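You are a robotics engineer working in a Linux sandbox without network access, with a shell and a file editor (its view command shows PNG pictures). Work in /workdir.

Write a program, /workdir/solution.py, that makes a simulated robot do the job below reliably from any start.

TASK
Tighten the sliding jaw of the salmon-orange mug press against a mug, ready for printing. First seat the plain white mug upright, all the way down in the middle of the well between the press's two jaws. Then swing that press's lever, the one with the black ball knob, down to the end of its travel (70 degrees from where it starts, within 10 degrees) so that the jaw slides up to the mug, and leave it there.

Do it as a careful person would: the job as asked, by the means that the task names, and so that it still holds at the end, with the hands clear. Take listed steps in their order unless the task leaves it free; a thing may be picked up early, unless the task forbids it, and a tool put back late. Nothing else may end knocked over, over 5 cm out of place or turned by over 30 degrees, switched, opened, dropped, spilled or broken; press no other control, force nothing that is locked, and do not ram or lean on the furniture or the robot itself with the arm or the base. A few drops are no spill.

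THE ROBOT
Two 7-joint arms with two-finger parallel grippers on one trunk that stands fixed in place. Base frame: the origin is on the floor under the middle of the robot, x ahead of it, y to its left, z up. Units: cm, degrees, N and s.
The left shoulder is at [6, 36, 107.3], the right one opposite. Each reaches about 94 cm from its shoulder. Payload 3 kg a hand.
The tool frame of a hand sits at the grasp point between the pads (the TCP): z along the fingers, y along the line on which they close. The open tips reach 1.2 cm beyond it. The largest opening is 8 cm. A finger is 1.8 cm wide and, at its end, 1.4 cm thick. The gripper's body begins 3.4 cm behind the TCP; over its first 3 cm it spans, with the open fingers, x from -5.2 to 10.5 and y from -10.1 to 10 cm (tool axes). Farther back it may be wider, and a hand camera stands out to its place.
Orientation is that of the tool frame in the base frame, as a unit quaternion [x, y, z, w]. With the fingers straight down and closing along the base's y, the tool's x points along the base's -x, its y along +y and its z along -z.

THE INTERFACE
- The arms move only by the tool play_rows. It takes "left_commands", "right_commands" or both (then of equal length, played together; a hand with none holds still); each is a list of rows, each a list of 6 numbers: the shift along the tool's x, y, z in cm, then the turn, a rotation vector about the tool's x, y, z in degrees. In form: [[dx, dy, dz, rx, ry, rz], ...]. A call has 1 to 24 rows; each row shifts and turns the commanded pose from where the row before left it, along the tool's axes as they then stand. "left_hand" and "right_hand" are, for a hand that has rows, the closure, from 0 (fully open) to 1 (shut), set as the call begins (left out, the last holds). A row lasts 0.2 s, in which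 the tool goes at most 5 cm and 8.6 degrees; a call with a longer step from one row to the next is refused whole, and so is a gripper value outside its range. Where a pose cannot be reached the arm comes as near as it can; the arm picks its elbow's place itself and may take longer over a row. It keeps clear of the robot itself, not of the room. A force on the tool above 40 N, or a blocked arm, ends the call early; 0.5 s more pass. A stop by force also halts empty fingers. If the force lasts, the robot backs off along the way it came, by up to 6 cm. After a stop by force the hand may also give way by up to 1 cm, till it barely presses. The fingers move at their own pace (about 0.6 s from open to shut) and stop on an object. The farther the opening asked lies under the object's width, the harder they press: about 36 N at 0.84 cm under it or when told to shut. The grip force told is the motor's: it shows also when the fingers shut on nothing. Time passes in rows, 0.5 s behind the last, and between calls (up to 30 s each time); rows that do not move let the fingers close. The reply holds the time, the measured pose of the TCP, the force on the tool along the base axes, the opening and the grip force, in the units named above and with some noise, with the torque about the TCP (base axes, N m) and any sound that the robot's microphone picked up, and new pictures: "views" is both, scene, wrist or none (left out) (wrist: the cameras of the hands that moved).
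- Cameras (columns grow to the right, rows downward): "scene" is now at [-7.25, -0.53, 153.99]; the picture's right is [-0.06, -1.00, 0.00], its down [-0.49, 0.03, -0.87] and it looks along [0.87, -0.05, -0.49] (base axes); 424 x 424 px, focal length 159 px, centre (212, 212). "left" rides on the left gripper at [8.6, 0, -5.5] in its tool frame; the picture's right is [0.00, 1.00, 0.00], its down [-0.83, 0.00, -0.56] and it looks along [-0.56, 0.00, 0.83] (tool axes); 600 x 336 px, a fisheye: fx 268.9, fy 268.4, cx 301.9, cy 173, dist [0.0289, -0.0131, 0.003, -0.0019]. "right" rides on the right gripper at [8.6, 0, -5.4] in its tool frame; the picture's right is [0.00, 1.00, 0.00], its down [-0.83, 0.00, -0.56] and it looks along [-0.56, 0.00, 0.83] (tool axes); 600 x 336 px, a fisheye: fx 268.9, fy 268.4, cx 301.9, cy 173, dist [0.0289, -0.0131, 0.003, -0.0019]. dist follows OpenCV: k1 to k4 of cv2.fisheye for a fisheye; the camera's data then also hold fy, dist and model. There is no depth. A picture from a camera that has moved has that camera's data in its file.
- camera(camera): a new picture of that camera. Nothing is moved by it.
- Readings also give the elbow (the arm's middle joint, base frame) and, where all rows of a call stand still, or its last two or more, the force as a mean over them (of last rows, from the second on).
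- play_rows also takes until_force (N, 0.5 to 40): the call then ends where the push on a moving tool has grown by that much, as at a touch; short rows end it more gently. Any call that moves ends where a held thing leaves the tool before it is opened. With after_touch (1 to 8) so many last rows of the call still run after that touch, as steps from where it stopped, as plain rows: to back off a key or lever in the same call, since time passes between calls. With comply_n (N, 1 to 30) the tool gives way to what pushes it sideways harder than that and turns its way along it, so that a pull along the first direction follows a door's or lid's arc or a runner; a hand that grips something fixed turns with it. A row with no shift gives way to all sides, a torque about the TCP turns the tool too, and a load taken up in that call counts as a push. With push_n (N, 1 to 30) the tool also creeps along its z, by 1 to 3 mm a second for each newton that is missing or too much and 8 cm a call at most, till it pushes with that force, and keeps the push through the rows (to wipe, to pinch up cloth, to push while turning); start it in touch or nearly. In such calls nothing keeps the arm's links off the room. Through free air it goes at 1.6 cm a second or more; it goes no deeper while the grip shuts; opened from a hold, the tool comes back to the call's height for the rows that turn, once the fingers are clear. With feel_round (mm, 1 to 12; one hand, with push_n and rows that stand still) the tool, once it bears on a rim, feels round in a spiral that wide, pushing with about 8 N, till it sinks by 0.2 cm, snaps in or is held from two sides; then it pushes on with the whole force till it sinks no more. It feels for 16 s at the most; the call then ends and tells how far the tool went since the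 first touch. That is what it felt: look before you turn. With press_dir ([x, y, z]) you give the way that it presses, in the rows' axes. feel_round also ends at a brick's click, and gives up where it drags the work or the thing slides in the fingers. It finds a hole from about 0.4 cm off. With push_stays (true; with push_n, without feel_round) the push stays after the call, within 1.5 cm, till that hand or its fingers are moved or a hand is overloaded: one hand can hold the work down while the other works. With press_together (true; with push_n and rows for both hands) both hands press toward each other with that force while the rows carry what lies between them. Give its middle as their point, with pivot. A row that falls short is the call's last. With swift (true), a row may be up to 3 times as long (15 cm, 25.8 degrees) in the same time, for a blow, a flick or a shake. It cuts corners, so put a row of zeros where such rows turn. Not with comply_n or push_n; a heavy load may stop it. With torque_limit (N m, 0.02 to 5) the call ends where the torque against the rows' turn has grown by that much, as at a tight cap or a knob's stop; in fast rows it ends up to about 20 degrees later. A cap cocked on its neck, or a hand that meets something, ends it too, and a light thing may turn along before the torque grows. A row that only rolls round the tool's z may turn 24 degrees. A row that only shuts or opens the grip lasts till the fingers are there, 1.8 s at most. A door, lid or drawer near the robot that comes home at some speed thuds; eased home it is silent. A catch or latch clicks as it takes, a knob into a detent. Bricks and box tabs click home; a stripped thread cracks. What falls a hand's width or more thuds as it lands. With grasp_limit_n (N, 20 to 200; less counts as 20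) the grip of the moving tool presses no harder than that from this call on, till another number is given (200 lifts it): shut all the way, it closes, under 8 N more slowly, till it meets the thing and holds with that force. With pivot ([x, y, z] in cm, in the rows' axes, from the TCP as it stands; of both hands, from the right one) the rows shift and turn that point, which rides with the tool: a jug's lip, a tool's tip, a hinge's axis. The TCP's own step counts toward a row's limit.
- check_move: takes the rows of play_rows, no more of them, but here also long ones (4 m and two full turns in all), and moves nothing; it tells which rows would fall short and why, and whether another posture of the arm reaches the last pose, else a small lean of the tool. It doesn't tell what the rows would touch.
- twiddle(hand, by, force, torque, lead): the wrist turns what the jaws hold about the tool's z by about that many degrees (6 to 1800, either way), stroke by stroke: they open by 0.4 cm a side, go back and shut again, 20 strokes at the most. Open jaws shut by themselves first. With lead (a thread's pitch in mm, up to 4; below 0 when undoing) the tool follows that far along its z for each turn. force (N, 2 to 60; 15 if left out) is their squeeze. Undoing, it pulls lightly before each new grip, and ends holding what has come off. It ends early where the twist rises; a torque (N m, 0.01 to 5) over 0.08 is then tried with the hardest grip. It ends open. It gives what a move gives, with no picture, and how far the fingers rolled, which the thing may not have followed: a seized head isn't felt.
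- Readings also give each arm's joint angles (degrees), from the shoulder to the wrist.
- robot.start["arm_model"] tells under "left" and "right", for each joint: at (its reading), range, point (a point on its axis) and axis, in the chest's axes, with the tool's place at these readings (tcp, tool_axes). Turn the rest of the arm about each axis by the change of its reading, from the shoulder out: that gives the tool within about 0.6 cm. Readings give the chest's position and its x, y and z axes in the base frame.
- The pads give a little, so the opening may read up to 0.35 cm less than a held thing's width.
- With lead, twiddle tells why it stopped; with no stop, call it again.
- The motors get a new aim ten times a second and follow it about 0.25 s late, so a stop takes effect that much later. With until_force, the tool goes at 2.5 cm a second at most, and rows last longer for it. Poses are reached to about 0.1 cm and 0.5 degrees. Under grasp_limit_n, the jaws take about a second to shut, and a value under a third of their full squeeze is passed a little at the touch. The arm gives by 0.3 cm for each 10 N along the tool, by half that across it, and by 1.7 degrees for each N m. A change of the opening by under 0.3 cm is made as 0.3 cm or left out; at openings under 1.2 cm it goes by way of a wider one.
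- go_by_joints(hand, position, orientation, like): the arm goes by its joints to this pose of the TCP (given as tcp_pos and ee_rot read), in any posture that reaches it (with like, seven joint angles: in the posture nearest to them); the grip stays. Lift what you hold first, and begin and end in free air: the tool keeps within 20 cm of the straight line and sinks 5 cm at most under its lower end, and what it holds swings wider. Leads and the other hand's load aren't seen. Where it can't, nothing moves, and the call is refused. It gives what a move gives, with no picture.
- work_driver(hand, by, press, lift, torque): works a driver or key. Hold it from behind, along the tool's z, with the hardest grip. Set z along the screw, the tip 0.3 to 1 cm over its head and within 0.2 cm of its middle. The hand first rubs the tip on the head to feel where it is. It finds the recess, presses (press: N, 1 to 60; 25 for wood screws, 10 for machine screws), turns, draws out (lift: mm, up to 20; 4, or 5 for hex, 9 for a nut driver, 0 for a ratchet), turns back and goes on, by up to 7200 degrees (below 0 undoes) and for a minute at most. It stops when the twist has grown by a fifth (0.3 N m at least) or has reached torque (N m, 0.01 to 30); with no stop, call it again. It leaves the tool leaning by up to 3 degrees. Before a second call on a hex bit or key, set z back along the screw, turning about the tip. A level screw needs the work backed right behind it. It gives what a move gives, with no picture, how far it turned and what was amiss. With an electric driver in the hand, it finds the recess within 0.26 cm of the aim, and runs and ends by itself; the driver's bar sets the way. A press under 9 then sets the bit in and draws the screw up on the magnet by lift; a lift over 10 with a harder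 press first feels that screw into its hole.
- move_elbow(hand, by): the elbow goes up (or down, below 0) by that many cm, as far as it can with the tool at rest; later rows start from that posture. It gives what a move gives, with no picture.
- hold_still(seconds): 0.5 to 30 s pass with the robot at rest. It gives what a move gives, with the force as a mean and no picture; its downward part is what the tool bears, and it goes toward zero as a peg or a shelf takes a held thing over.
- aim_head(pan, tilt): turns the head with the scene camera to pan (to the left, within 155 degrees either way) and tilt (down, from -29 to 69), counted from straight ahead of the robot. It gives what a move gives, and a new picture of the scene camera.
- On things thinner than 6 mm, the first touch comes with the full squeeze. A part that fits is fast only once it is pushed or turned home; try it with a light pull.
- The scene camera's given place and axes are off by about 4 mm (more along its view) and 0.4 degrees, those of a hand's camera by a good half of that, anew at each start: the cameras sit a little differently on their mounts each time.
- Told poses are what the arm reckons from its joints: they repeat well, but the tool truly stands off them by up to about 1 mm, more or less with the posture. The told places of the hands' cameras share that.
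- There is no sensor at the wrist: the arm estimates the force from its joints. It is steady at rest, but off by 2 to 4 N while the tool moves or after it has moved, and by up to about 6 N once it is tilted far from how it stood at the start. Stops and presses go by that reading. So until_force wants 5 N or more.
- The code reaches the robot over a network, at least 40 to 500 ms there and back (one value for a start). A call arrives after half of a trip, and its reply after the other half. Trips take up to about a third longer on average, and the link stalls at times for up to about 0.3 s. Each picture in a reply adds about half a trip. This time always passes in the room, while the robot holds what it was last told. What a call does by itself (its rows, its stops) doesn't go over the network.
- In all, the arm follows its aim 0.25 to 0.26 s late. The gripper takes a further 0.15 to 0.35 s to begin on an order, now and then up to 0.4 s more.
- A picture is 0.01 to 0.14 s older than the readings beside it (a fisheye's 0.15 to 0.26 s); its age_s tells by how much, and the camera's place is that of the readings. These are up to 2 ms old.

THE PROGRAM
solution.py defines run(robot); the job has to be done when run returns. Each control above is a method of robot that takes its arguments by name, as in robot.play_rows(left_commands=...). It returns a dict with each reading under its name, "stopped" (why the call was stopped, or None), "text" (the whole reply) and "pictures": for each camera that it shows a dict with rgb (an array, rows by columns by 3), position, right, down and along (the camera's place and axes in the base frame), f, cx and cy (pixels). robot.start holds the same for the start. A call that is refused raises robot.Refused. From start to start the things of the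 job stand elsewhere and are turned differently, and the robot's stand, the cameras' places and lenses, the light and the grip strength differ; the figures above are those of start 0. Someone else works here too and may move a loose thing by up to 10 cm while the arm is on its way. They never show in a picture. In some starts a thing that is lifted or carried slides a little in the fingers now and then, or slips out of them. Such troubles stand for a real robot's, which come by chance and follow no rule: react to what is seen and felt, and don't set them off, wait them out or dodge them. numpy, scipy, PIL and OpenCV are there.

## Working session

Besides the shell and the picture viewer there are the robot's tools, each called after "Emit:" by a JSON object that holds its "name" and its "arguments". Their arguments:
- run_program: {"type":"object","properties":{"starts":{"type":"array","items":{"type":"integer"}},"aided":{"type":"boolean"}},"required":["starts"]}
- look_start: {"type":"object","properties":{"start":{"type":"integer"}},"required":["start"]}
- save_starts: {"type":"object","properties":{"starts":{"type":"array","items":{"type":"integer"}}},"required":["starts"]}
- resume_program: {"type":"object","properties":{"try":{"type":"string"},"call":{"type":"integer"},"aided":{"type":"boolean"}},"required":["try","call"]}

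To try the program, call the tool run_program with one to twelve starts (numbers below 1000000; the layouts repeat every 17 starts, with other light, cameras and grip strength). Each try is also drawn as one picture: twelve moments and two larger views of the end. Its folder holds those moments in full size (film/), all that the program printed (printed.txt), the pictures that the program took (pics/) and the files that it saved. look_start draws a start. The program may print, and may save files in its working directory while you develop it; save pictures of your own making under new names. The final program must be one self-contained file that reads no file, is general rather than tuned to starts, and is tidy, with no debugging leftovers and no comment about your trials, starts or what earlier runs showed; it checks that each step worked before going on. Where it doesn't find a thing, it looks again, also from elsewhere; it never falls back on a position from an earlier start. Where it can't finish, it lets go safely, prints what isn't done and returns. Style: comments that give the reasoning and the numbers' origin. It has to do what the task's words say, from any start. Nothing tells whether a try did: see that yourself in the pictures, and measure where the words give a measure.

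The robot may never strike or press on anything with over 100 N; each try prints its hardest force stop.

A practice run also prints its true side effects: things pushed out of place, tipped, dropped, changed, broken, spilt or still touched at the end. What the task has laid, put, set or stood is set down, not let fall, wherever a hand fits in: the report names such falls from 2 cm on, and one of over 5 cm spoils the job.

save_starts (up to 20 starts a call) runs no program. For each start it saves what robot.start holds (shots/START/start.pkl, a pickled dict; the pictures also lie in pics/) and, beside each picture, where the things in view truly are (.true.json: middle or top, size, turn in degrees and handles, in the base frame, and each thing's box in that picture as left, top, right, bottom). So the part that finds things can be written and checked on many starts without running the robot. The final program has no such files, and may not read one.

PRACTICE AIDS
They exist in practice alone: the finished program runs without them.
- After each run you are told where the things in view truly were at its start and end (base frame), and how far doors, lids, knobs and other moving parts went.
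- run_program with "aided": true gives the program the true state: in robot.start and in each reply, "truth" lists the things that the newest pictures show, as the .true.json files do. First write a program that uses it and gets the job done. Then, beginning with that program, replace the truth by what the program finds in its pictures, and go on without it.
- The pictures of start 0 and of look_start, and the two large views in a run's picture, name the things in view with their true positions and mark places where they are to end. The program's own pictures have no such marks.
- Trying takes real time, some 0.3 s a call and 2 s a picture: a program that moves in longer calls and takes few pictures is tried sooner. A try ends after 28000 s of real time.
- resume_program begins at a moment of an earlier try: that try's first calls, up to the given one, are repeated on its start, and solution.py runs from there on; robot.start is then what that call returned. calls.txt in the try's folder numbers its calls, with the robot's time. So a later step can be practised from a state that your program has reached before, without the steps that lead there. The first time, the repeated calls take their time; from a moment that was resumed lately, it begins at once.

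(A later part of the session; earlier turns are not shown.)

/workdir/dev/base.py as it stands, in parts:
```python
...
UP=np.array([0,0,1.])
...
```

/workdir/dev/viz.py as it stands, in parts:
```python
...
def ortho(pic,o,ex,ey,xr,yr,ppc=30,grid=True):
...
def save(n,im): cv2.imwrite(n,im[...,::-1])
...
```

```bash
cd /workdir; cat > t1.py <<'E'
from dev.viz import *
S=[s['pictures']['right'] for s in pickle.load(open('runs/003_start16/shots.pkl','rb'))]
m=np.array([35,-62.3,0]); a=np.radians(-77); L=np.array([np.cos(a),np.sin(a),0]); F=np.cross(L,UP)
r=[ortho(S[i],m+UP*97.5,L,F,(-9,9),(-8,8),25) for i in (5,4,3)]
S=pickle.load(open('runs/004_start6/shots.pkl','rb'))
m=np.array([61.9,-30.1,0]); a=np.radians(-125); L=np.array([np.cos(a),np.sin(a),0]); F=np.cross(L,UP)
r2=[ortho(S[i][0],m+UP*97.5,L,F,(-9,9),(-8,8),25) for i in (0,1)]
# side view of the handle: its own vertical plane
r2.append(ortho(S[0][0],m+UP*93,L,-UP,(-9,9),(-8,8),25))
save('pics/v.png',np.vstack([np.hstack(r),np.hstack(r2)]))
E
python3 t1.py; grep -v "^     " runs/005_start2/printed.txt | grep "^go" | cut -c1-170 | sed -n 5,14p
```

```text
go [ 30.88 -72.41  98.  ] -> [ 30.97 -72.41  98.59] rot err 0.52 [14.4, -30.8, -69.1, 143.2, -35.8, 54.3, -112.6]
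go [ 30.88 -72.41 104.  ] -> [ 30.87 -72.35 103.4 ] rot err 0.36 [10.9, -34.4, -62.0, 139.6, -34.2, 63.3, -113.1]
go [ 22.77 -56.71 111.5 ] -> [ 24.01 -58.55 110.5 ] rot err 19.87 [36.4, -98.6, -45.5, 148.7, -54.0, 119.7, -208.8]
go [ 36.21 -43.28 111.5 ] -> [ 36.2  -43.29 111.55] rot err 0.25 [62.2, -81.4, -47.1, 146.7, -48.3, 104.4, -202.1]
go [ 46.89 -50.99 111.5 ] -> [ 46.86 -51.04 111.45] rot err 0.27 [76.5, -82.6, -58.0, 127.9, -63.0, 109.3, -208.6]
go [ 46.89 -50.99 103.  ] -> [ 46.87 -50.97 102.94] rot err 0.27 [73.0, -87.7, -67.0, 136.0, -71.4, 103.7, -208.2]
go [ 47.31 -50.56 102.2 ] -> [ 47.29 -50.57 102.2 ] rot err 0.15 [72.6, -85.0, -68.7, 136.2, -70.8, 100.7, -208.3]
go [ 47.31 -50.56 100.8 ] -> [ 47.29 -50.59 100.84] rot err 0.28 [72.2, -85.2, -70.4, 137.1, -72.2, 99.8, -208.6]
go [ 47.29 -50.59 110.84] -> [ 47.29 -50.61 110.78] rot err 0.0 [76.6, -81.4, -59.1, 128.3, -63.1, 108.0, -208.7]
go [ 43.12 -60.08 115.5 ] -> [ 46.99 -51.29 111.19] rot err 69.08 [88.3, -98.6, -51.8, 126.1, -72.7, 126.0, -208.8]
```

View /workdir/pics/v.png

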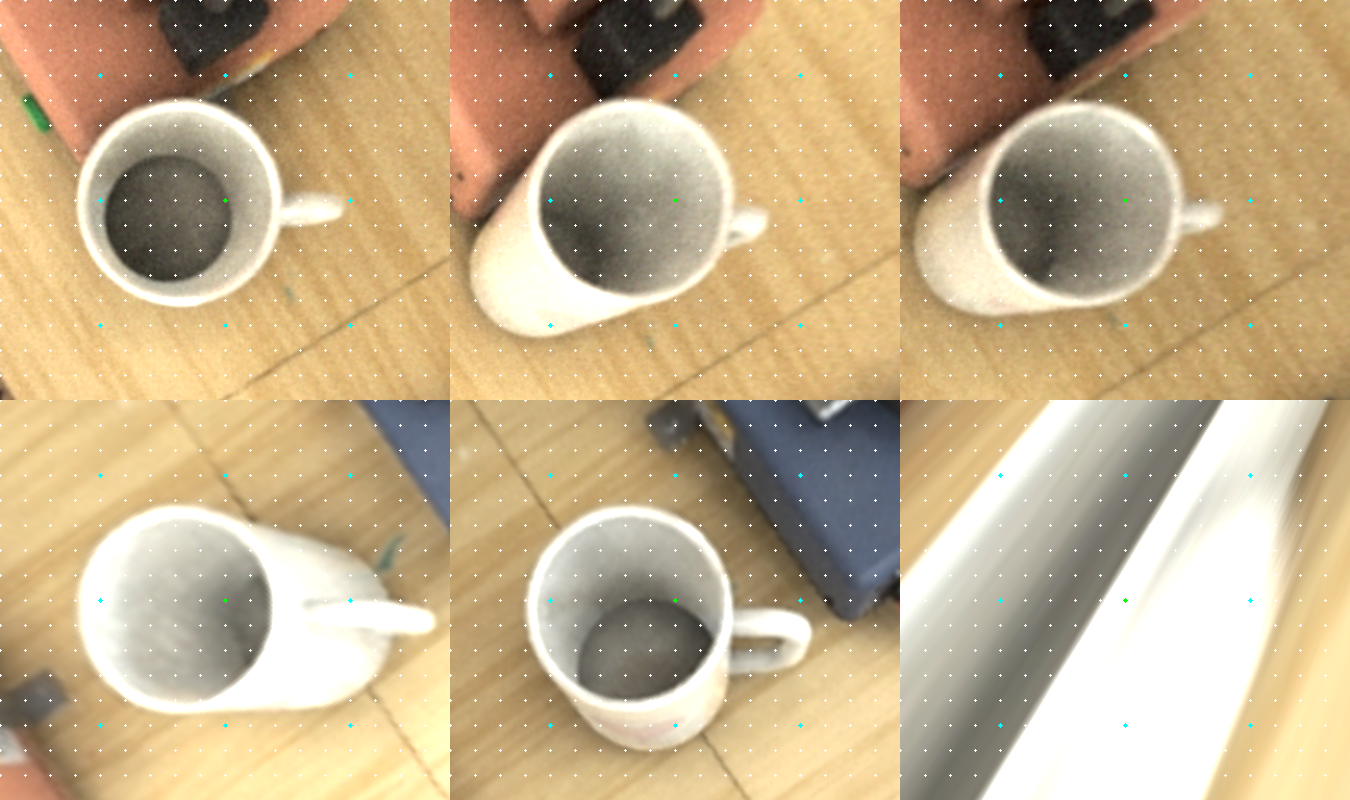

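```bash
cd /workdir; cat > dev/aided1.py <<'E'
import itertools, pickle
import numpy as np, cv2
from scipy.spatial.transform import Rotation as Rot
UP=np.array([0,0,1.])
BENCH=88.; WELL_Z=94.; JAW_TOP=102.5; MUG_R=4.1; WALL_R=3.9; MUG_H=9.5; DEPTH=2.0
def heading(a): a=np.radians(a); return np.array([np.cos(a),np.sin(a),0])
def wrap(a): return (a+180)%360-180
def bearing(v): return np.degrees(np.arctan2(v[1],v[0]))
def turn_z(a): return Rot.from_euler('z',a,degrees=True).as_matrix()
def down(yaw): return np.column_stack([heading(yaw),heading(yaw-90),-UP])
class Frame:
    def __init__(s,p,yaw): s.p=np.array([p[0],p[1],0.]); s.yaw=yaw; s.R=turn_z(yaw)
    def out(s,P): return np.asarray(P,float)@s.R.T+s.p
    def into(s,P): return (np.asarray(P,float)-s.p)@s.R
def outline(x0,x1,y0,y1,z):
    xs=np.linspace(x0,x1,int((x1-x0)/1.2)+2); ys=np.linspace(y0,y1,int((y1-y0)/1.2)+2)
    return np.array([(x,y,z) for x in xs for y in ys if x in(x0,x1) or y in(y0,y1)])
HAND=np.vstack([outline(-1,1,-3.2,3.2,1.2),outline(-1.1,1.1,-4.4,4.4,-1),outline(-3.2,3.2,-10.2,10.2,-3.4),outline(-5.2,-3.2,-4,4,-3.4),outline(3.2,10.5,-1.5,1.5,-4.6),outline(-5.5,7.5,-7.5,5.5,-10.3)])
# u0,u1,v0,v1,top
OBST=np.array([(-10.5,12.6,-8.2,8.2,94),(-7,8.4,-4.4,4.4,102.5),(10,12.2,-1.6,1.6,99),(9.4,12.6,-1.6,1.6,110.2),
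   (37,55,-11.5,17,94),(39.5,52.5,-6,10,96),(40.5,51.5,1,16,112.5),(43.5,48.5,5,13,136)])
def clearance(P):
    P=P[...,None,:]
    du=np.maximum(np.maximum(OBST[:,0]-P[...,0],P[...,0]-OBST[:,1]),0); dv=np.maximum(np.maximum(OBST[:,2]-P[...,1],P[...,1]-OBST[:,3]),0)
    return np.maximum(np.hypot(du,dv),P[...,2]-OBST[:,4]).min()
class Arm:
    def __init__(s,robot,side):
        s.r=robot; s.side=side; s.take(robot.start)
        m=robot.start['arm_model'][side]
        s.shoulder=np.array(robot.start['chest position'])+m['point'][0]
        lo,hi=m['range'][6]; s.mid=np.sign(m['axis'][6][2])*(lo+hi)/2; s.half=(hi-lo)/2
    def take(s,rep):
        s.last=rep; s.p=np.array(rep[s.side+'_tcp_pos'],float); s.R=Rot.from_quat(rep[s.side+'_ee_rot']).as_matrix(); s.gap=rep[s.side+'_finger_gap']
        return rep
    def twist(s,p,yaw): return wrap(yaw-180-bearing(p-s.shoulder)-s.mid)
    def spare(s,p):
        d=p-s.shoulder
        return 71.9-np.hypot(np.hypot(d[0],d[1])-8.8,d[2]+20.7)
    def go(s,p,yaw=None,step=4.,turn=8.,**k):
        p=np.asarray(p,float); y0=bearing(s.R[:,0]); yaw=y0 if yaw is None else yaw
        dy=s.twist(p,yaw)-s.twist(s.p,y0)+wrap(bearing(p-s.shoulder)-bearing(s.p-s.shoulder))
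        n=max(1,int(np.ceil(max(np.linalg.norm(p-s.p)/step,abs(dy)/turn))))
        rows=[];R=s.R
        for i in range(n):
            R1=down(y0+dy*(i+1)/n)
            rows.append(np.r_[R.T@(p-s.p)/n,Rot.from_matrix(R.T@R1).as_rotvec(degrees=True)].tolist()); R=R1
        for i in range(0,n,24):
            rep=s.take(s.r.play_rows(**{s.side+'_commands':rows[i:i+24]},**k))
            if rep['stopped']: print('  STOP',rep['stopped'][:90]); break
        e=np.linalg.norm(p-s.p); er=np.degrees(Rot.from_matrix(R.T@s.R).magnitude())
        if e>.25 or er>1: print('  go',np.round(p,2),'->',s.p,'rot err %.1f'%er,rep[s.side+'_joint angles'])
        return rep
    def jaws(s,gap,n=4,**k):
        return s.take(s.r.play_rows(**{s.side+'_commands':[[0]*6]*n,s.side+'_hand':1-gap/8},**k))
GRIP_Z=BENCH+MUG_H-DEPTH; CARRY_Z=JAW_TOP+1.0+MUG_H-DEPTH
def grip(c,az,flip,z):
    p=np.array([c[0],c[1],z])+WALL_R*heading(az); return p,az-90*flip
def margin(arm,press,c,az,flip,z,pts=HAND):
    p,yaw=grip(c,az,flip,z)
    return min(clearance(press.into(p+pts@down(yaw).T))-.5,(arm.half-abs(arm.twist(p,yaw)))/12,arm.spare(np.r_[p[:2],CARRY_Z])*2,3)
def seatings(arm,press):
    out={}
    c=press.out([.9,0,0])
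    for end,flip,phi,psi in itertools.product((-1,1),(1,-1),range(-10,26,5),(-10,-5,0,5,10)):
        az=end*(90-phi); h=-end*90+psi
        m=margin(arm,press,c,press.yaw+az,flip,WELL_Z+MUG_H-DEPTH,HAND[HAND[:,2]<-3])
        m=min(m,2.2-abs(phi-8)/14-abs(psi)/20)
        key=((az-h)%360,flip)
        if m>out.get(key,(-9,))[0]: out[key]=(m,press.yaw+az)
    return out
def direct(arm,press,seats,c,h):
    return max((min(m,margin(arm,press,c,h+rel,flip,GRIP_Z)),h+rel,flip,az) for (rel,flip),(m,az) in seats.items())
def plan(arm,press,seats,c,h):
    d=direct(arm,press,seats,c,h)
    spot=press.out([25,-10,0])
    after={h2:direct(arm,press,seats,spot,h2)[0] for h2 in range(0,360,15)}
    best=(-9,)
    for rel,flip in itertools.product(range(60,301,15),(1,-1)):
        m=margin(arm,press,c,h+rel,flip,GRIP_Z)
        for h2,m2 in after.items():
            m3=margin(arm,press,spot,h2+rel,flip,GRIP_Z)
            best=max(best,(min(m,m2,m3)+.1*(m+m2+m3)-.9-abs(wrap(h2-h))/1000,h+rel,flip,h2+rel))
    print('plan direct',np.round(d,1),'staged',np.round(best,1))
    return (True,)+d[1:] if d[0]>min(1.0,best[0]) else (False,)+best[1:]
def run(robot):
    shots=[]
    T={t['name']:t for t in robot.start['truth']}
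    if 'mug press well' not in T: T['mug press well']={'top':[1,73,94],'yaw':0}
    press=Frame(T['mug press well']['top'],T['mug press well']['yaw'])
    side='right' if press.out([20,0,0])[1]<0 else 'left'
    a=Arm(robot,side); b=Arm(robot,'left' if side=='right' else 'right')
    b.go(b.shoulder+[32,0,25],180)
    def look(tag):
        r=a.take(robot.hold_still(seconds=0.5))
        s='%-6s %s F%s gap %.2f g %.0f '%(tag,press.into(a.p).round(2),r[side+'_force'],a.gap,r[side+'_grip_force'])
        r=robot.camera(camera=side)
        for t in r['truth']: T[t['name']]=t
        shots.append(dict(tag=tag,pic=r['pictures'][side],p=a.p,R=a.R,gap=a.gap,truth=r['truth'],press=(press.p,press.yaw)))
        pickle.dump(shots,open('shots.pkl','wb'))
        m=T['blank mug']; c=np.array(m['centre'])-1.85*heading(m['yaw'])
        print(s,'| mug',press.into(c).round(2),wrap(m['yaw']-press.yaw),'tilt',m['tilt'],'lever',T.get('mug press clamp lever',{}).get('now'),T.get('mug press jaw',{}).get('now'))
        return c,m['yaw']
    def view(t,z,tag):
        d=t-a.shoulder; d[2]=0; d/=np.linalg.norm(d); p=np.r_[t[:2],z]-4*d
        while a.spare(p)<1.5: p-=d*.5
        a.go(p,bearing(-d)); return look(tag)
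    view(press.out([2,0,0]),118,'press')
    c,h=view(press.out([25,0,0]),120,'over')
    seats=seatings(a,press)
    for attempt in range(5):
        isdirect,az,flip,az2=plan(a,press,seats,c,h)
        a.go(*grip(c,az,flip,CARRY_Z+2),**{side+'_hand':1-3/8})
        c1,h1=look('pre')
        if np.linalg.norm(c1-c)>.5: c,h=c1,h1; continue
        r=a.go(*grip(c,az,flip,GRIP_Z+5),step=3,until_force=10)
        r=a.go(*grip(c,az,flip,GRIP_Z),step=1.5,until_force=10)
        a.jaws(0); look('shut')
        a.go(*grip(c,az,flip,GRIP_Z+2),step=.7); look('lift')
        spot=press.out([25,-10,0])
        a.go(*grip(c,az,flip,CARRY_Z),step=2)
        a.go(*grip(spot,az,flip,CARRY_Z),step=2)
        a.go(*grip(spot,az2,flip,CARRY_Z),step=2,turn=7); look('turned')
        if a.gap<.1: c,h=view(press.out([25,0,0]),120,'over'); continue
        if isdirect: break
        a.go(*grip(spot,az2,flip,GRIP_Z+1),step=2)
        a.go(*grip(spot,az2,flip,GRIP_Z-1),step=.2,until_force=6); look('set')
        a.jaws(3); a.go(*grip(spot,az2,flip,CARRY_Z+2)); c,h=look('left')
    a.go(*grip(press.out([4,-12,0]),az2,flip,CARRY_Z),step=2)
    a.go(*grip(press.out([.9,0,0]),az2,flip,CARRY_Z),step=1.5); look('above')
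    z=WELL_Z+MUG_H-DEPTH
    a.go(*grip(press.out([.9,0,0]),az2,flip,z+1),step=1,until_force=8); look('in')
    a.go(*grip(press.out([.3,0,0]),az2,flip,z+.8),step=.3,until_force=8)
    a.go(*grip(press.out([.3,0,0]),az2,flip,z-1),step=.2,until_force=6); look('seat')
    a.jaws(2); a.go(a.p+9.5*UP,step=2); look('freed')
    piv=press.out([11,0,96.5]); yaw=press.yaw-90
    a.go(piv+17*UP,yaw,**{side+'_hand':.2}); look('knob')
    a.go(piv+12*UP,yaw,step=1.5,until_force=10)
    a.jaws(0,6,grasp_limit_n=20); look('held')
    for ang in (10,20,30,40,50,60,65,70,73):
        t=np.radians(ang)
        r=a.go(piv+12*(np.cos(t)*UP+np.sin(t)*heading(yaw)),yaw,step=.7,until_force=30); look('a%d'%ang)
        if r['stopped']: break
    a.jaws(6.5); a.go(a.p+10*UP); look('let')
    view(press.out([6,-4,0]),118,'end')
E
cp dev/aided1.py solution.py
```

```text
(no output)
```

Emit:
{"name": "run_program", "arguments": {"starts": [2,3], "aided": true}}

```text
start 2: the program ran to its end; ended at 98 s after 77 calls; force stops 0; side effects: none; picture: runs/006_start2/film.png
truly, at the start (base frame, cm): blank mug middle [27.0, -72.0, 92.7], turned 159.0 degrees; mug press well top [50.9, -52.3, 94.0], turned -135.0 degrees; mug press clamp lever middle [43.1, -60.1, 106.2], turned to 0.0 degrees (shut 0.0, open 70.0); mug press jaw middle [46.2, -57.1, 98.3], slid to 0.0 (shut -0.1, open 2.3); mug press start button middle [38.2, -52.4, 91.0], slid to -0.0 (shut 0.0, open 0.4)
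truly, at the end (base frame, cm): blank mug middle [52.3, -53.6, 98.8], turned -48.0 degrees; mug press well top [50.9, -52.3, 94.0], turned -135.0 degrees; mug press clamp lever middle [37.2, -54.1, 101.2], turned to 61.0 degrees (shut 0.0, open 70.0); mug press jaw middle [47.5, -55.8, 98.3], slid to 1.79 (shut -0.1, open 2.3); mug press start button middle [38.2, -52.4, 91.0], slid to -0.0 (shut 0.0, open 0.4); mug press power switch middle [49.5, -39.6, 90.5], turned to -25.0 degrees (shut -25.0, open 25.0); foil press power switch middle [15.2, -73.2, 90.3], turned to -25.0 degrees (shut -25.0, open 25.0); foil press ram middle [21.9, -88.4, 102.9], slid to -0.0 (shut -0.1, open 5.1)
truly, parts that move: mug press clamp lever turns from 0 (shut) to 70 (open) degrees: 0 at the start, 0 to 61.3 on the way, 61 at the end; mug press jaw slides from -1 (shut) to 23 (open) mm: 0 at the start, 0 to 18 on the way, 17.9 at the end; mug press start button slides from 0 (shut) to 4 (open) mm: -0 at the start, -0 to -0 on the way, -0 at the end; mug press power switch turns from -25 (shut) to 25 (open) degrees: -25 at the start, -25 to -25 on the way, -25 at the end; foil press lever turns from 0 (shut) to 80 (open) degrees: -0 at the start, -0 to -0 on the way, -0 at the end; foil press ram slides from -1 (shut) to 51 (open) mm: -0 at the start, -0 to -0 on the way, -0 at the end; foil press power switch turns from -25 (shut) to 25 (open) degrees: -25 at the start, -25 to -25 on the way, -25 at the end; foil press table slides from 0 (shut) to 100 (open) mm: 0 at the start, 0 to 0 on the way, 0 at the end
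  [  1.85  -3.78 111.05] F[0.2, -0.2, -3.4] gap 0.46 g 38  | mug [ 9.200e-01 -8.000e-02  1.083e+02] 90.0 tilt 0 lever 0.0 0.0
in     [  1.85  -3.72 102.46] F[-0.6, -0.8, -2.5] gap 0.46 g 38  | mug [ 8.50e-01 -1.00e-02  9.97e+01] 90.0 tilt 0 lever 0.0 0.0
  STOP stopped in row 7 (right hand): the force on the tool changed by as much as was asked; the 
  go [ 47.31 -50.56 100.5 ] -> [ 47.25 -50.63 101.5 ] rot err 0.4 [-50.0, -17.1, 30.0, 143.7, 11.0, 51.5, 92.3]
seat   [  1.4   -3.76 101.5 ] F[-0.7, -1.0, -1.7] gap 0.46 g 38  | mug [ 4.20e-01 -1.00e-02  9.88e+01] 90.0 tilt 0 lever 0.0 0.0
freed  [  1.35  -3.75 111.01] F[-0.2, -1.1, -0.5] gap 2.05 g 0  | mug [ 4.20e-01 -1.00e-02  9.87e+01] 90.0 tilt 0 lever 0.0 0.0
knob   [1.1000e+01 6.0000e-02 1.1345e+02] F[-1.4, -0.9, -0.9] gap 6.38 g 0  | mug [ 4.20e-01 -1.00e-02  9.87e+01] 90.0 tilt 0 lever 0.0 0.0
held   [ 1.1030e+01 -4.0000e-02  1.0851e+02] F[-1.2, -0.4, 1.1] gap 3.19 g 19  | mug [ 4.20e-01 -1.00e-02  9.87e+01] 90.0 tilt 0 lever 0.0 0.0
a10    [ 11.01  -1.93 108.37] F[2.4, -2.5, 0.9] gap 3.19 g 18  | mug [ 4.20e-01 -1.00e-02  9.87e+01] 90.0 tilt 0 lever 8.6 0.25
a20    [ 11.    -4.21 107.79] F[1.0, -2.4, 2.1] gap 3.19 g 19  | mug [ 4.20e-01 -1.00e-02  9.87e+01] 90.0 tilt 0 lever 19.4 0.57
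a30    [ 11.02  -5.99 106.97] F[-1.0, -0.4, 4.2] gap 3.19 g 19  | mug [ 4.20e-01 -1.00e-02  9.87e+01] 90.0 tilt 0 lever 28.3 0.83
a40    [ 11.    -7.81 105.73] F[-3.8, -2.3, 6.3] gap 3.19 g 19  | mug [ 3.90e-01 -1.00e-02  9.87e+01] 89.0 tilt 0 lever 38.4 1.12
a50    [ 11.    -9.29 104.26] F[-7.1, 0.3, 7.6] gap 3.19 g 19  | mug [1.50e-01 6.00e-02 9.87e+01] 88.0 tilt 0 lever 47.9 1.4
a60    [ 11.02 -10.54 102.42] F[-7.9, 3.0, 5.3] gap 3.15 g 18  | mug [-1.70e-01  6.00e-02  9.87e+01] 87.0 tilt 0 lever 58.0 1.7
a65    [ 11.   -10.84 101.76] F[-7.1, 1.8, 10.9] gap 3.15 g 18  | mug [-1.70e-01  6.00e-02  9.88e+01] 87.0 tilt 0 lever 61.3 1.79
  STOP stopped in row 2 (right hand): the held thing left the tool; the commanded pose is now the
  go [ 35.15 -52.1  100.6 ] -> [ 35.38 -52.37 100.66] rot err 0.3 [-38.1, -34.0, 9.5, 161.0, 6.6, 52.9, 11.1]
a70    [ 11.02 -10.92 100.66] F[-1.8, -2.9, 5.8] gap 1.86 g 18  | mug [-1.70e-01  6.00e-02  9.88e+01] 87.0 tilt 0 lever 61.3 1.8
let    [ 10.97 -11.02 110.6 ] F[0.1, -1.7, 0.2] gap 6.50 g 0  | mug [-1.70e-01  6.00e-02  9.88e+01] 87.0 tilt 0 lever 61.0 1.79
end    [  7.38  -7.69 118.02] F[-1.2, -1.2, -1.0] gap 6.50 g 0  | mug [-1.70e-01  6.00e-02  9.88e+01] 87.0 tilt 0 lever 61.0 1.79

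start 3: the program ran to its end; ended at 232 s after 158 calls; force stops 0; side effects: none; picture: runs/006_start3/film.png
truly, at the start (base frame, cm): blank mug middle [79.4, -20.3, 92.7], turned -152.0 degrees; mug press well top [78.0, -1.0, 94.0], turned -90.0 degrees; mug press clamp lever middle [78.0, -12.0, 106.2], turned to 0.0 degrees (shut 0.0, open 70.0); foil press lever middle [88.7, -47.0, 128.9], turned to -0.0 degrees (shut 0.0, open 80.0)
truly, at the end (base frame, cm): blank mug middle [79.3, -20.3, 92.7], turned -150.0 degrees; mug press well top [78.0, -1.0, 94.0], turned -90.0 degrees; mug press clamp lever middle [68.9, -12.0, 99.8], turned to 69.8 degrees (shut 0.0, open 70.0); mug press jaw middle [78.0, -5.6, 98.3], slid to 2.04 (shut -0.1, open 2.3); mug press start button middle [69.1, -10.0, 91.0], slid to -0.0 (shut 0.0, open 0.4); mug press power switch middle [68.0, 7.0, 90.5], turned to -25.0 degrees (shut -25.0, open 25.0); foil press power switch middle [67.5, -41.0, 90.3], turned to -25.0 degrees (shut -25.0, open 25.0); foil press ram middle [83.0, -47.0, 102.9], slid to -0.0 (shut -0.1, open 5.1); foil press lever middle [88.7, -47.0, 128.9], turned to -0.0 degrees (shut 0.0, open 80.0)
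truly, parts that move: mug press clamp lever turns from 0 (shut) to 70 (open) degrees: 0 at the start, 0 to 69.8 on the way, 69.8 at the end; foil press lever turns from 0 (shut) to 80 (open) degrees: -0 at the start, -0 to -0 on the way, -0 at the end; mug press jaw slides from -1 (shut) to 23 (open) mm: 0 at the start, 0 to 20.4 on the way, 20.4 at the end; mug press start button slides from 0 (shut) to 4 (open) mm: -0 at the start, -0 to -0 on the way, -0 at the end; mug press power switch turns from -25 (shut) to 25 (open) degrees: -25 at the start, -25 to -25 on the way, -25 at the end; foil press power switch turns from -25 (shut) to 25 (open) degrees: -25 at the start, -25 to -25 on the way, -25 at the end; foil press ram slides from -1 (shut) to 51 (open) mm: -0 at the start, -0 to -0 on the way, -0 at the end; foil press table slides from 0 (shut) to 100 (open) mm: 0 at the start, 0 to 0 on the way, 0 at the end
l changed by as much as was asked; the 
  go [ 74.62   0.65 102.3 ] -> [ 7.4530e+01 -3.0000e-02  1.0369e+02] rot err 0.2 [20.0, 50.7, 15.9, 47.8, -12.3, 82.9, -28.2]
  STOP stopped in row 3 (right hand): the force on the tool changed by as much as was asked; the 
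  go [ 74.62   0.65 100.5 ] -> [ 7.4530e+01 -3.0000e-02  1.0369e+02] rot err 0.2 [20.0, 50.6, 15.9, 47.8, -12.3, 82.9, -28.2]
seat   [ -0.97  -3.46 103.69] F[-0.1, 1.2, 2.9] gap 0.00 g 30  | mug [18.38  2.9  92.7 ] -60.0 tilt 0 lever 0.1 0.0
  go [ 7.4540e+01 -3.0000e-02  1.1319e+02] -> [ 74.35  -0.12 109.25] rot err 0.2 [23.7, 58.0, 14.6, 25.7, -12.4, 96.7, -30.0]
freed  [ -0.87  -3.67 109.27] F[-0.5, 1.3, 2.1] gap 2.00 g 0  | mug [18.38  2.9  92.7 ] -60.0 tilt 0 lever 0.1 0.0
  go [ 78.  -12.  113.5] -> [ 77.64 -11.34 113.14] rot err 4.0 [17.0, 56.0, 8.0, 22.8, -6.5, 101.0, 16.2]
knob   [ 10.33  -0.38 113.15] F[1.1, 1.1, 2.5] gap 6.37 g 0  | mug [18.38  2.9  92.7 ] -60.0 tilt 0 lever 0.1 0.0
held   [ 1.0940e+01 -7.0000e-02  1.0849e+02] F[-0.5, 2.7, 1.3] gap 3.17 g 18  | mug [18.38  2.9  92.7 ] -60.0 tilt 0 lever 0.2 0.01
a10    [ 10.94  -1.96 108.34] F[3.6, 4.6, 1.8] gap 3.17 g 20  | mug [18.38  2.9  92.7 ] -60.0 tilt 0 lever 8.8 0.26
a20    [ 10.91  -4.15 107.81] F[2.1, 6.6, 3.0] gap 3.17 g 19  | mug [18.38  2.9  92.7 ] -60.0 tilt 0 lever 19.0 0.56
a30    [ 10.93  -6.11 106.96] F[0.9, 8.5, 3.3] gap 3.17 g 19  | mug [18.38  2.9  92.7 ] -60.0 tilt 0 lever 28.8 0.84
a40    [ 10.95  -7.69 105.92] F[-2.7, 6.1, 6.9] gap 3.17 g 19  | mug [18.38  2.9  92.7 ] -60.0 tilt 0 lever 37.4 1.09
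a50    [ 10.94  -9.35 104.35] F[-4.3, 7.6, 8.4] gap 3.17 g 19  | mug [18.38  2.9  92.7 ] -60.0 tilt 0 lever 48.0 1.4
a60    [ 10.95 -10.59 102.55] F[-12.8, 7.2, 9.1] gap 3.17 g 19  | mug [18.38  2.9  92.7 ] -60.0 tilt 0 lever 57.8 1.69
a65    [ 10.97 -11.06 101.5 ] F[-17.8, 5.4, 9.6] gap 3.17 g 19  | mug [18.38  2.9  92.7 ] -60.0 tilt 0 lever 63.0 1.85
a70    [ 10.95 -11.33 100.42] F[-16.3, 5.9, 7.0] gap 3.17 g 19  | mug [18.38  2.9  92.7 ] -60.0 tilt 0 lever 68.2 2.0
a73    [ 10.95 -11.39 100.04] F[-13.2, 8.7, 7.4] gap 3.17 g 19  | mug [18.38  2.9  92.7 ] -60.0 tilt 0 lever 69.7 2.04
  go [ 66.68 -12.   109.97] -> [ 67.08 -12.53 109.78] rot err 0.5 [13.7, 18.2, 8.6, 90.4, -3.0, 71.7, 23.4]
let    [ 11.54 -10.92 109.73] F[0.0, 1.0, 1.9] gap 6.45 g 0  | mug [18.38  2.9  92.7 ] -60.0 tilt 0 lever 69.8 2.04
end    [  7.49  -7.71 118.03] F[-0.7, 2.4, 3.4] gap 6.45 g 0  | mug [18.38  2.9  92.7 ] -60.0 tilt 0 lever 69.8 2.04
```

```bash
cd /workdir; sed -i 's/^UP=np.array/np.set_printoptions(suppress=True)\nUP=np.array/' dev/aided1.py; head -22 runs/006_start3/printed.txt | cut -c1-150; echo; head -10 runs/006_start2/printed.txt | cut -c1-150
```

```text
press  [  5.13  -6.8  118.03] F[-1.4, 0.3, 2.0] gap 8.01 g 0  | mug [18.43  3.03 92.7 ] -62.0 tilt 0 lever 0.0 0.0
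over   [ 25.5   -3.9  120.11] F[-0.1, 0.5, 0.7] gap 8.01 g 0  | mug [18.43  3.03 92.7 ] -62.0 tilt 0 lever 0.0 0.0
plan direct [  -5.6   63.     1.  -155. ] staged [ -1. 148.  -1. 510.]
pre    [ 16.41  -0.24 112.98] F[0.4, 1.6, 1.8] gap 2.94 g 0  | mug [18.43  3.03 92.7 ] -62.0 tilt 0 lever 0.0 0.0
  STOP stopped in row 3 (right hand): the force on the tool changed by as much as was asked; the 
  go [ 77.73 -17.36  95.5 ] -> [ 77.87 -17.35  99.06] rot err 0.4 [4.4, 40.8, 14.8, 71.6, -10.1, 68.5, -38.9]
shut   [16.38 -0.21 99.07] F[1.3, -0.2, 2.7] gap 0.00 g 30  | mug [18.43  3.03 92.7 ] -62.0 tilt 0 lever 0.5 0.02
  go [ 77.73 -17.36  97.5 ] -> [ 77.79 -17.46  98.69] rot err 1.2 [3.9, 40.5, 14.9, 73.0, -9.6, 66.9, -39.0]
lift   [16.46 -0.21 98.69] F[-1.6, -4.2, 19.8] gap 0.00 g 30  | mug [18.43  3.03 92.7 ] -62.0 tilt 0 lever 0.5 0.01
  go [ 77.73 -17.36 111.  ] -> [ 77.67 -16.94 109.8 ] rot err 1.3 [7.0, 40.5, 14.3, 55.9, -10.4, 85.3, -39.0]
turned [ 23.02 -13.35 111.09] F[2.3, -0.5, 2.8] gap 0.00 g 30  | mug [18.4   3.02 92.7 ] -61.0 tilt 0 lever 0.4 0.01
over   [ 25.56  -3.97 119.97] F[2.0, 0.5, 1.5] gap 0.00 g 30  | mug [18.4   3.02 92.7 ] -61.0 tilt 0 lever 0.4 0.01
plan direct [  -5.5   64.     1.  -155. ] staged [ -1. 149.  -1. 510.]
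pre    [ 16.47  -0.37 112.9 ] F[-0.3, 1.3, 1.4] gap 2.99 g 0  | mug [18.4   3.02 92.7 ] -61.0 tilt 0 lever 0.4 0.01
  STOP stopped in row 3 (right hand): the force on the tool changed by as much as was asked; the 
  go [ 77.68 -17.39  95.5 ] -> [ 77.76 -17.36  99.09] rot err 0.6 [3.9, 40.4, 15.5, 72.5, -10.9, 67.9, -39.3]
shut   [16.38 -0.33 99.12] F[2.2, 0.6, 1.2] gap 0.00 g 31  | mug [18.4   3.02 92.7 ] -61.0 tilt 0 lever 0.5 0.01
  go [ 77.68 -17.39  97.5 ] -> [ 77.78 -17.48  98.69] rot err 1.0 [3.4, 40.6, 15.7, 72.9, -10.3, 67.2, -39.7]
lift   [16.48 -0.22 98.69] F[-0.1, -2.3, 19.5] gap 0.00 g 30  | mug [18.4   3.02 92.7 ] -61.0 tilt 0 lever 0.0 0.0
  go [ 77.68 -17.39 111.  ] -> [ 77.66 -17.07 109.82] rot err 1.2 [6.3, 40.6, 15.3, 55.9, -10.6, 85.5, -40.1]
turned [ 23.05 -13.33 110.96] F[0.8, 0.7, 0.8] gap 0.00 g 30  | mug [18.4   2.92 92.7 ] -61.0 tilt 0 lever 0.6 0.02
over   [ 25.47  -4.04 120.1 ] F[0.6, 0.1, 1.3] gap 0.00 g 30  | mug [18.4   2.92 92.7 ] -61.0 tilt 0 lever 0.6 0.02

press  [  3.54  -3.73 117.96] F[-0.6, -1.7, 0.8] gap 8.02 g 0  | mug [30.08 -1.28 92.7 ] -66.0 tilt 0 lever 0.0 0.0
over   [ 24.59  -3.97 120.08] F[0.0, -0.5, 0.4] gap 8.02 g 0  | mug [30.08 -1.28 92.7 ] -66.0 tilt 0 lever 0.0 0.0
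plan direct [   1.6  354.     1.  -210. ] staged [  1.4 324.   -1.  315. ]
pre    [ 27.59   1.74 112.94] F[-0.9, 1.0, 0.4] gap 3.04 g 0  | mug [30.08 -1.28 92.7 ] -66.0 tilt 0 lever 0.0 0.0
shut   [27.66  1.78 95.49] F[-0.9, -1.5, 1.2] gap 0.46 g 38  | mug [30.08 -1.14 92.7 ] -66.0 tilt 0 lever 0.0 0.0
lift   [27.62  1.8  97.47] F[-1.5, -0.3, -3.0] gap 0.46 g 38  | mug [30.01 -1.21 94.7 ] -66.0 tilt 0 lever 0.0 0.0
turned [ 25.96 -13.8  110.95] F[-0.1, -0.5, -2.6] gap 0.46 g 38  | mug [ 25.1  -10.12 108.2 ] 90.0 tilt 0 lever 0.0 0.0
above  [  1.85  -3.78 111.05] F[0.2, -0.2, -3.4] gap 0.46 g 38  | mug [ 9.200e-01 -8.000e-02  1.083e+02] 90.0 tilt 0 lever 0.0 0.0
in     [  1.85  -3.72 102.46] F[-0.6, -0.8, -2.5] gap 0.46 g 38  | mug [ 8.50e-01 -1.00e-02  9.97e+01] 90.0 tilt 0 lever 0.0 0.0
  STOP stopped in row 7 (right hand): the force on the tool changed by as much as was asked; the 
```

View /workdir/runs/006_start2/film.png

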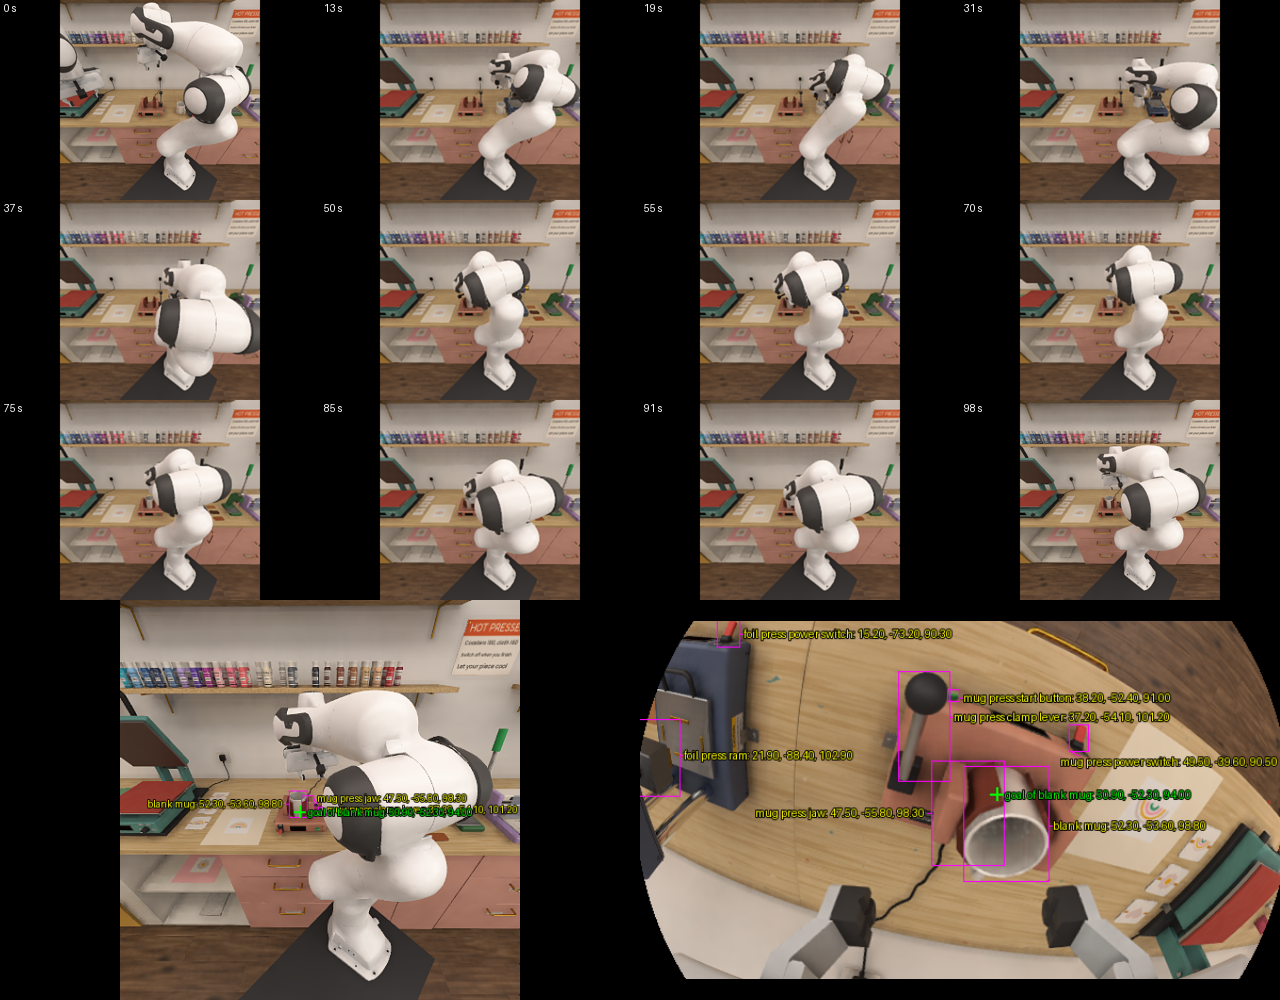

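```bash
cd /workdir; tail -8 runs/006_start2/calls.txt; python3 - <<'E'
s=open('dev/aided1.py').read()
s=s[:s.index('def run(robot)')]+'''
def run(robot):
    press=Frame([50.9,-52.3,94],-135); side='right'
    robot.start['arm_model']=pickle.load(open('/workdir/shots/2/start.pkl','rb'))['arm_model'] if 'arm_model' not in robot.start else robot.start['arm_model']
    robot.start.update(robot.hold_still(seconds=.5))
    a=Arm(robot,side); T={}
    def look(tag):
        r=a.take(robot.hold_still(seconds=0.5))
        s='%-6s %s F%s'%(tag,press.into(a.p).round(2),(np.array(r[side+'_force'])@press.R).round(1))
        r=robot.camera(camera=side)
        for t in r['truth']: T[t['name']]=t
        m=T['blank mug']; c=np.array(m['centre'])-1.85*heading(m['yaw'])
        print(s,'| mug',press.into(c).round(2),wrap(m['yaw']-press.yaw),m['tilt'],'lever',T['mug press clamp lever']['now'],T.get('mug press jaw',{}).get('now'))
    yaw=press.yaw-90
    a.go(press.out([11,-10.8,108]),yaw,right_hand=1); look('0')
    z=102.3+1.6+1.2
    for dz in (0.3,0,-.3,-.6,-.9,-1.2,-1.5,-1.8,-2.1):
        r=a.go(press.out([11,-10.8,z+dz]),yaw,step=.5); look(dz)
        if r['stopped'] or r['right_force'][2]>30: break
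    a.go(press.out([11,-10.8,108]),yaw,step=1); look('up')
    robot.hold_still(seconds=20); look('later')
'''
open('solution.py','w').write(s)
E
```

```text
70 90.7 s camera
71 93.6 s play_rows
72 94.8 s play_rows
73 95.8 s hold_still
74 95.9 s camera
75 97.1 s play_rows
76 98.2 s hold_still
77 98.3 s camera
```

Emit:
{"name": "resume_program", "arguments": {"try": "runs/006_start2", "call": 76, "aided": true}}

```text
start 2: the program ran to its end; ended at 135 s after 22 calls; force stops 0; side effects: none; picture: runs/007_start2/film.png
truly, at the start (base frame, cm): blank mug middle [27.0, -72.0, 92.7], turned 159.0 degrees; mug press well top [50.9, -52.3, 94.0], turned -135.0 degrees; mug press clamp lever middle [43.1, -60.1, 106.2], turned to 0.0 degrees (shut 0.0, open 70.0); mug press jaw middle [46.2, -57.1, 98.3], slid to 0.0 (shut -0.1, open 2.3); mug press start button middle [38.2, -52.4, 91.0], slid to -0.0 (shut 0.0, open 0.4)
truly, at the end (base frame, cm): blank mug middle [52.3, -53.6, 98.8], turned -48.0 degrees; mug press well top [50.9, -52.3, 94.0], turned -135.0 degrees; mug press clamp lever middle [37.2, -54.1, 101.2], turned to 61.1 degrees (shut 0.0, open 70.0); mug press jaw middle [47.5, -55.8, 98.3], slid to 1.79 (shut -0.1, open 2.3); mug press start button middle [38.2, -52.4, 91.0], slid to -0.0 (shut 0.0, open 0.4); mug press power switch middle [49.5, -39.6, 90.5], turned to -25.0 degrees (shut -25.0, open 25.0); foil press power switch middle [15.2, -73.2, 90.3], turned to -25.0 degrees (shut -25.0, open 25.0); foil press ram middle [21.9, -88.4, 102.9], slid to -0.0 (shut -0.1, open 5.1); foil press table middle [21.1, -87.6, 94.2], slid to 0.0 (shut 0.0, open 10.0); print bench first top drawer middle [57.3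, -50.3, 73.2], slid to 0.0 (shut 0.0, open 40.0); mug press cord middle [68.7, -78.0, 90.2]
truly, parts that move: mug press clamp lever turns from 0 (shut) to 70 (open) degrees: 0 at the start, 0 to 62.1 on the way, 61.1 at the end; mug press jaw slides from -1 (shut) to 23 (open) mm: 0 at the start, 0 to 18.2 on the way, 17.9 at the end; mug press start button slides from 0 (shut) to 4 (open) mm: -0 at the start, -0 to -0 on the way, -0 at the end; mug press power switch turns from -25 (shut) to 25 (open) degrees: -25 at the start, -25 to -25 on the way, -25 at the end; foil press lever turns from 0 (shut) to 80 (open) degrees: -0 at the start, -0 to -0 on the way, -0 at the end; foil press ram slides from -1 (shut) to 51 (open) mm: -0 at the start, -0 to -0 on the way, -0 at the end; foil press power switch turns from -25 (shut) to 25 (open) degrees: -25 at the start, -25 to -25 on the way, -25 at the end; foil press table slides from 0 (shut) to 100 (open) mm: 0 at the start, 0 to 0 on the way, 0 at the end
0      [ 11.03 -10.8  107.94] F[0.5 0.4 1.2] | mug [-0.17  0.06 98.8 ] 87.0 0 lever 61.0 1.79
0.3    [ 10.99 -10.79 105.46] F[0.6 0.1 1. ] | mug [-0.17  0.06 98.8 ] 87.0 0 lever 61.0 1.79
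0      [ 10.97 -10.79 105.34] F[ 1.1 -1.9  5.6] | mug [-0.17  0.06 98.8 ] 87.0 0 lever 61.2 1.79
  go [ 35.49 -52.44 104.8 ] -> [ 35.46 -52.38 105.24] rot err 0.1 [-37.7, -37.6, 8.2, 156.3, 5.7, 61.2, 11.1]
-0.3   [ 10.97 -10.86 105.23] F[ 2.1 -4.2 16.1] | mug [-0.17  0.06 98.8 ] 87.0 0 lever 61.7 1.81
  go [ 35.49 -52.44 104.5 ] -> [ 35.41 -52.34 105.16] rot err 0.3 [-37.6, -37.6, 8.2, 156.6, 5.7, 60.7, 11.1]
-0.6   [ 10.98 -10.91 105.16] F[  0.1 -13.4  31.3] | mug [-0.17  0.06 98.8 ] 87.0 0 lever 62.1 1.82
  go [ 35.49 -52.44 108.  ] -> [ 35.58 -52.63 106.71] rot err 0.1 [-37.6, -38.2, 7.7, 154.5, 5.3, 63.6, 11.1]
up     [ 11.06 -10.59 106.7 ] F[ 1.  -0.4 -0.4] | mug [-0.17  0.06 98.8 ] 87.0 0 lever 61.1 1.79
later  [ 11.06 -10.59 106.71] F[ 1.1 -0.6 -0.5] | mug [-0.17  0.06 98.8 ] 87.0 0 lever 61.1 1.79
```

```bash
cd /workdir; python3 - <<'E'
s=open('dev/aided1.py').read()
s=s[:s.index('def run(robot)')]+'''
def run(robot):
    press=Frame([50.9,-52.3,94],-135); side='right'
    robot.start.update(robot.hold_still(seconds=.5))
    a=Arm(robot,side); T={}
    def look(tag,pr=True):
        r=a.take(robot.hold_still(seconds=0.5))
        s='%-6s %s F%s'%(tag,press.into(a.p).round(1),(np.array(r[side+'_force'])@press.R).round(1))
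        r=robot.camera(camera=side)
        for t in r['truth']: T[t['name']]=t
        m=T['blank mug']; c=np.array(m['centre'])-1.85*heading(m['yaw'])
        if pr: print(s,'| mug',press.into(c).round(2),wrap(m['yaw']-press.yaw),m['tilt'],'lever',T['mug press clamp lever']['now'])
        return c,m['yaw']
    yaw=press.yaw-90; piv=press.out([11,0,96.5])
    def ball(ang): t=np.radians(ang); return piv+12*(np.cos(t)*UP+np.sin(t)*heading(yaw))
    def arc(a0,a1,n,**k):
        rows=[np.r_[a.R.T@(ball(a0+(a1-a0)*(i+1)/n)-ball(a0+(a1-a0)*i/n)),0,0,0].tolist() for i in range(n)]
        return a.take(robot.play_rows(right_commands=rows,**k))
    now=61
    for psi in (75,80,85,90,95,100,105):
        a.go(ball(now)+7*UP,yaw,right_hand=.2); a.go(ball(now),yaw,step=1.5); a.jaws(0,6,grasp_limit_n=200)
        arc(now,0,12); a.jaws(6); a.go(a.p+5*UP)
        c,h=look('',False)
        a.go(*grip(c,h+195,1,113),right_hand=.7); a.go(*grip(c,h+195,1,101.5),step=2); a.jaws(0)
        a.go(*grip(c,h+195,1,101.9)); a.go(*grip(press.out([.3,0,0]),press.yaw+psi+195,1,101.9),step=.3,turn=3)
        a.go(a.p-.45*UP,step=.2); a.jaws(2); a.go(a.p+12*UP,step=3)
        a.go(ball(0)+5*UP,yaw,right_hand=.2); look('set')
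        a.go(ball(0),yaw,step=1.5); a.jaws(0,6)
        arc(0,52,12); r=arc(52,74,22,until_force=18); look('push')
        a.jaws(6); a.go(a.p+7*UP); look('free'); now=T['mug press clamp lever']['now']
'''
open('solution.py','w').write(s)
E
```

```text
(no output)
```

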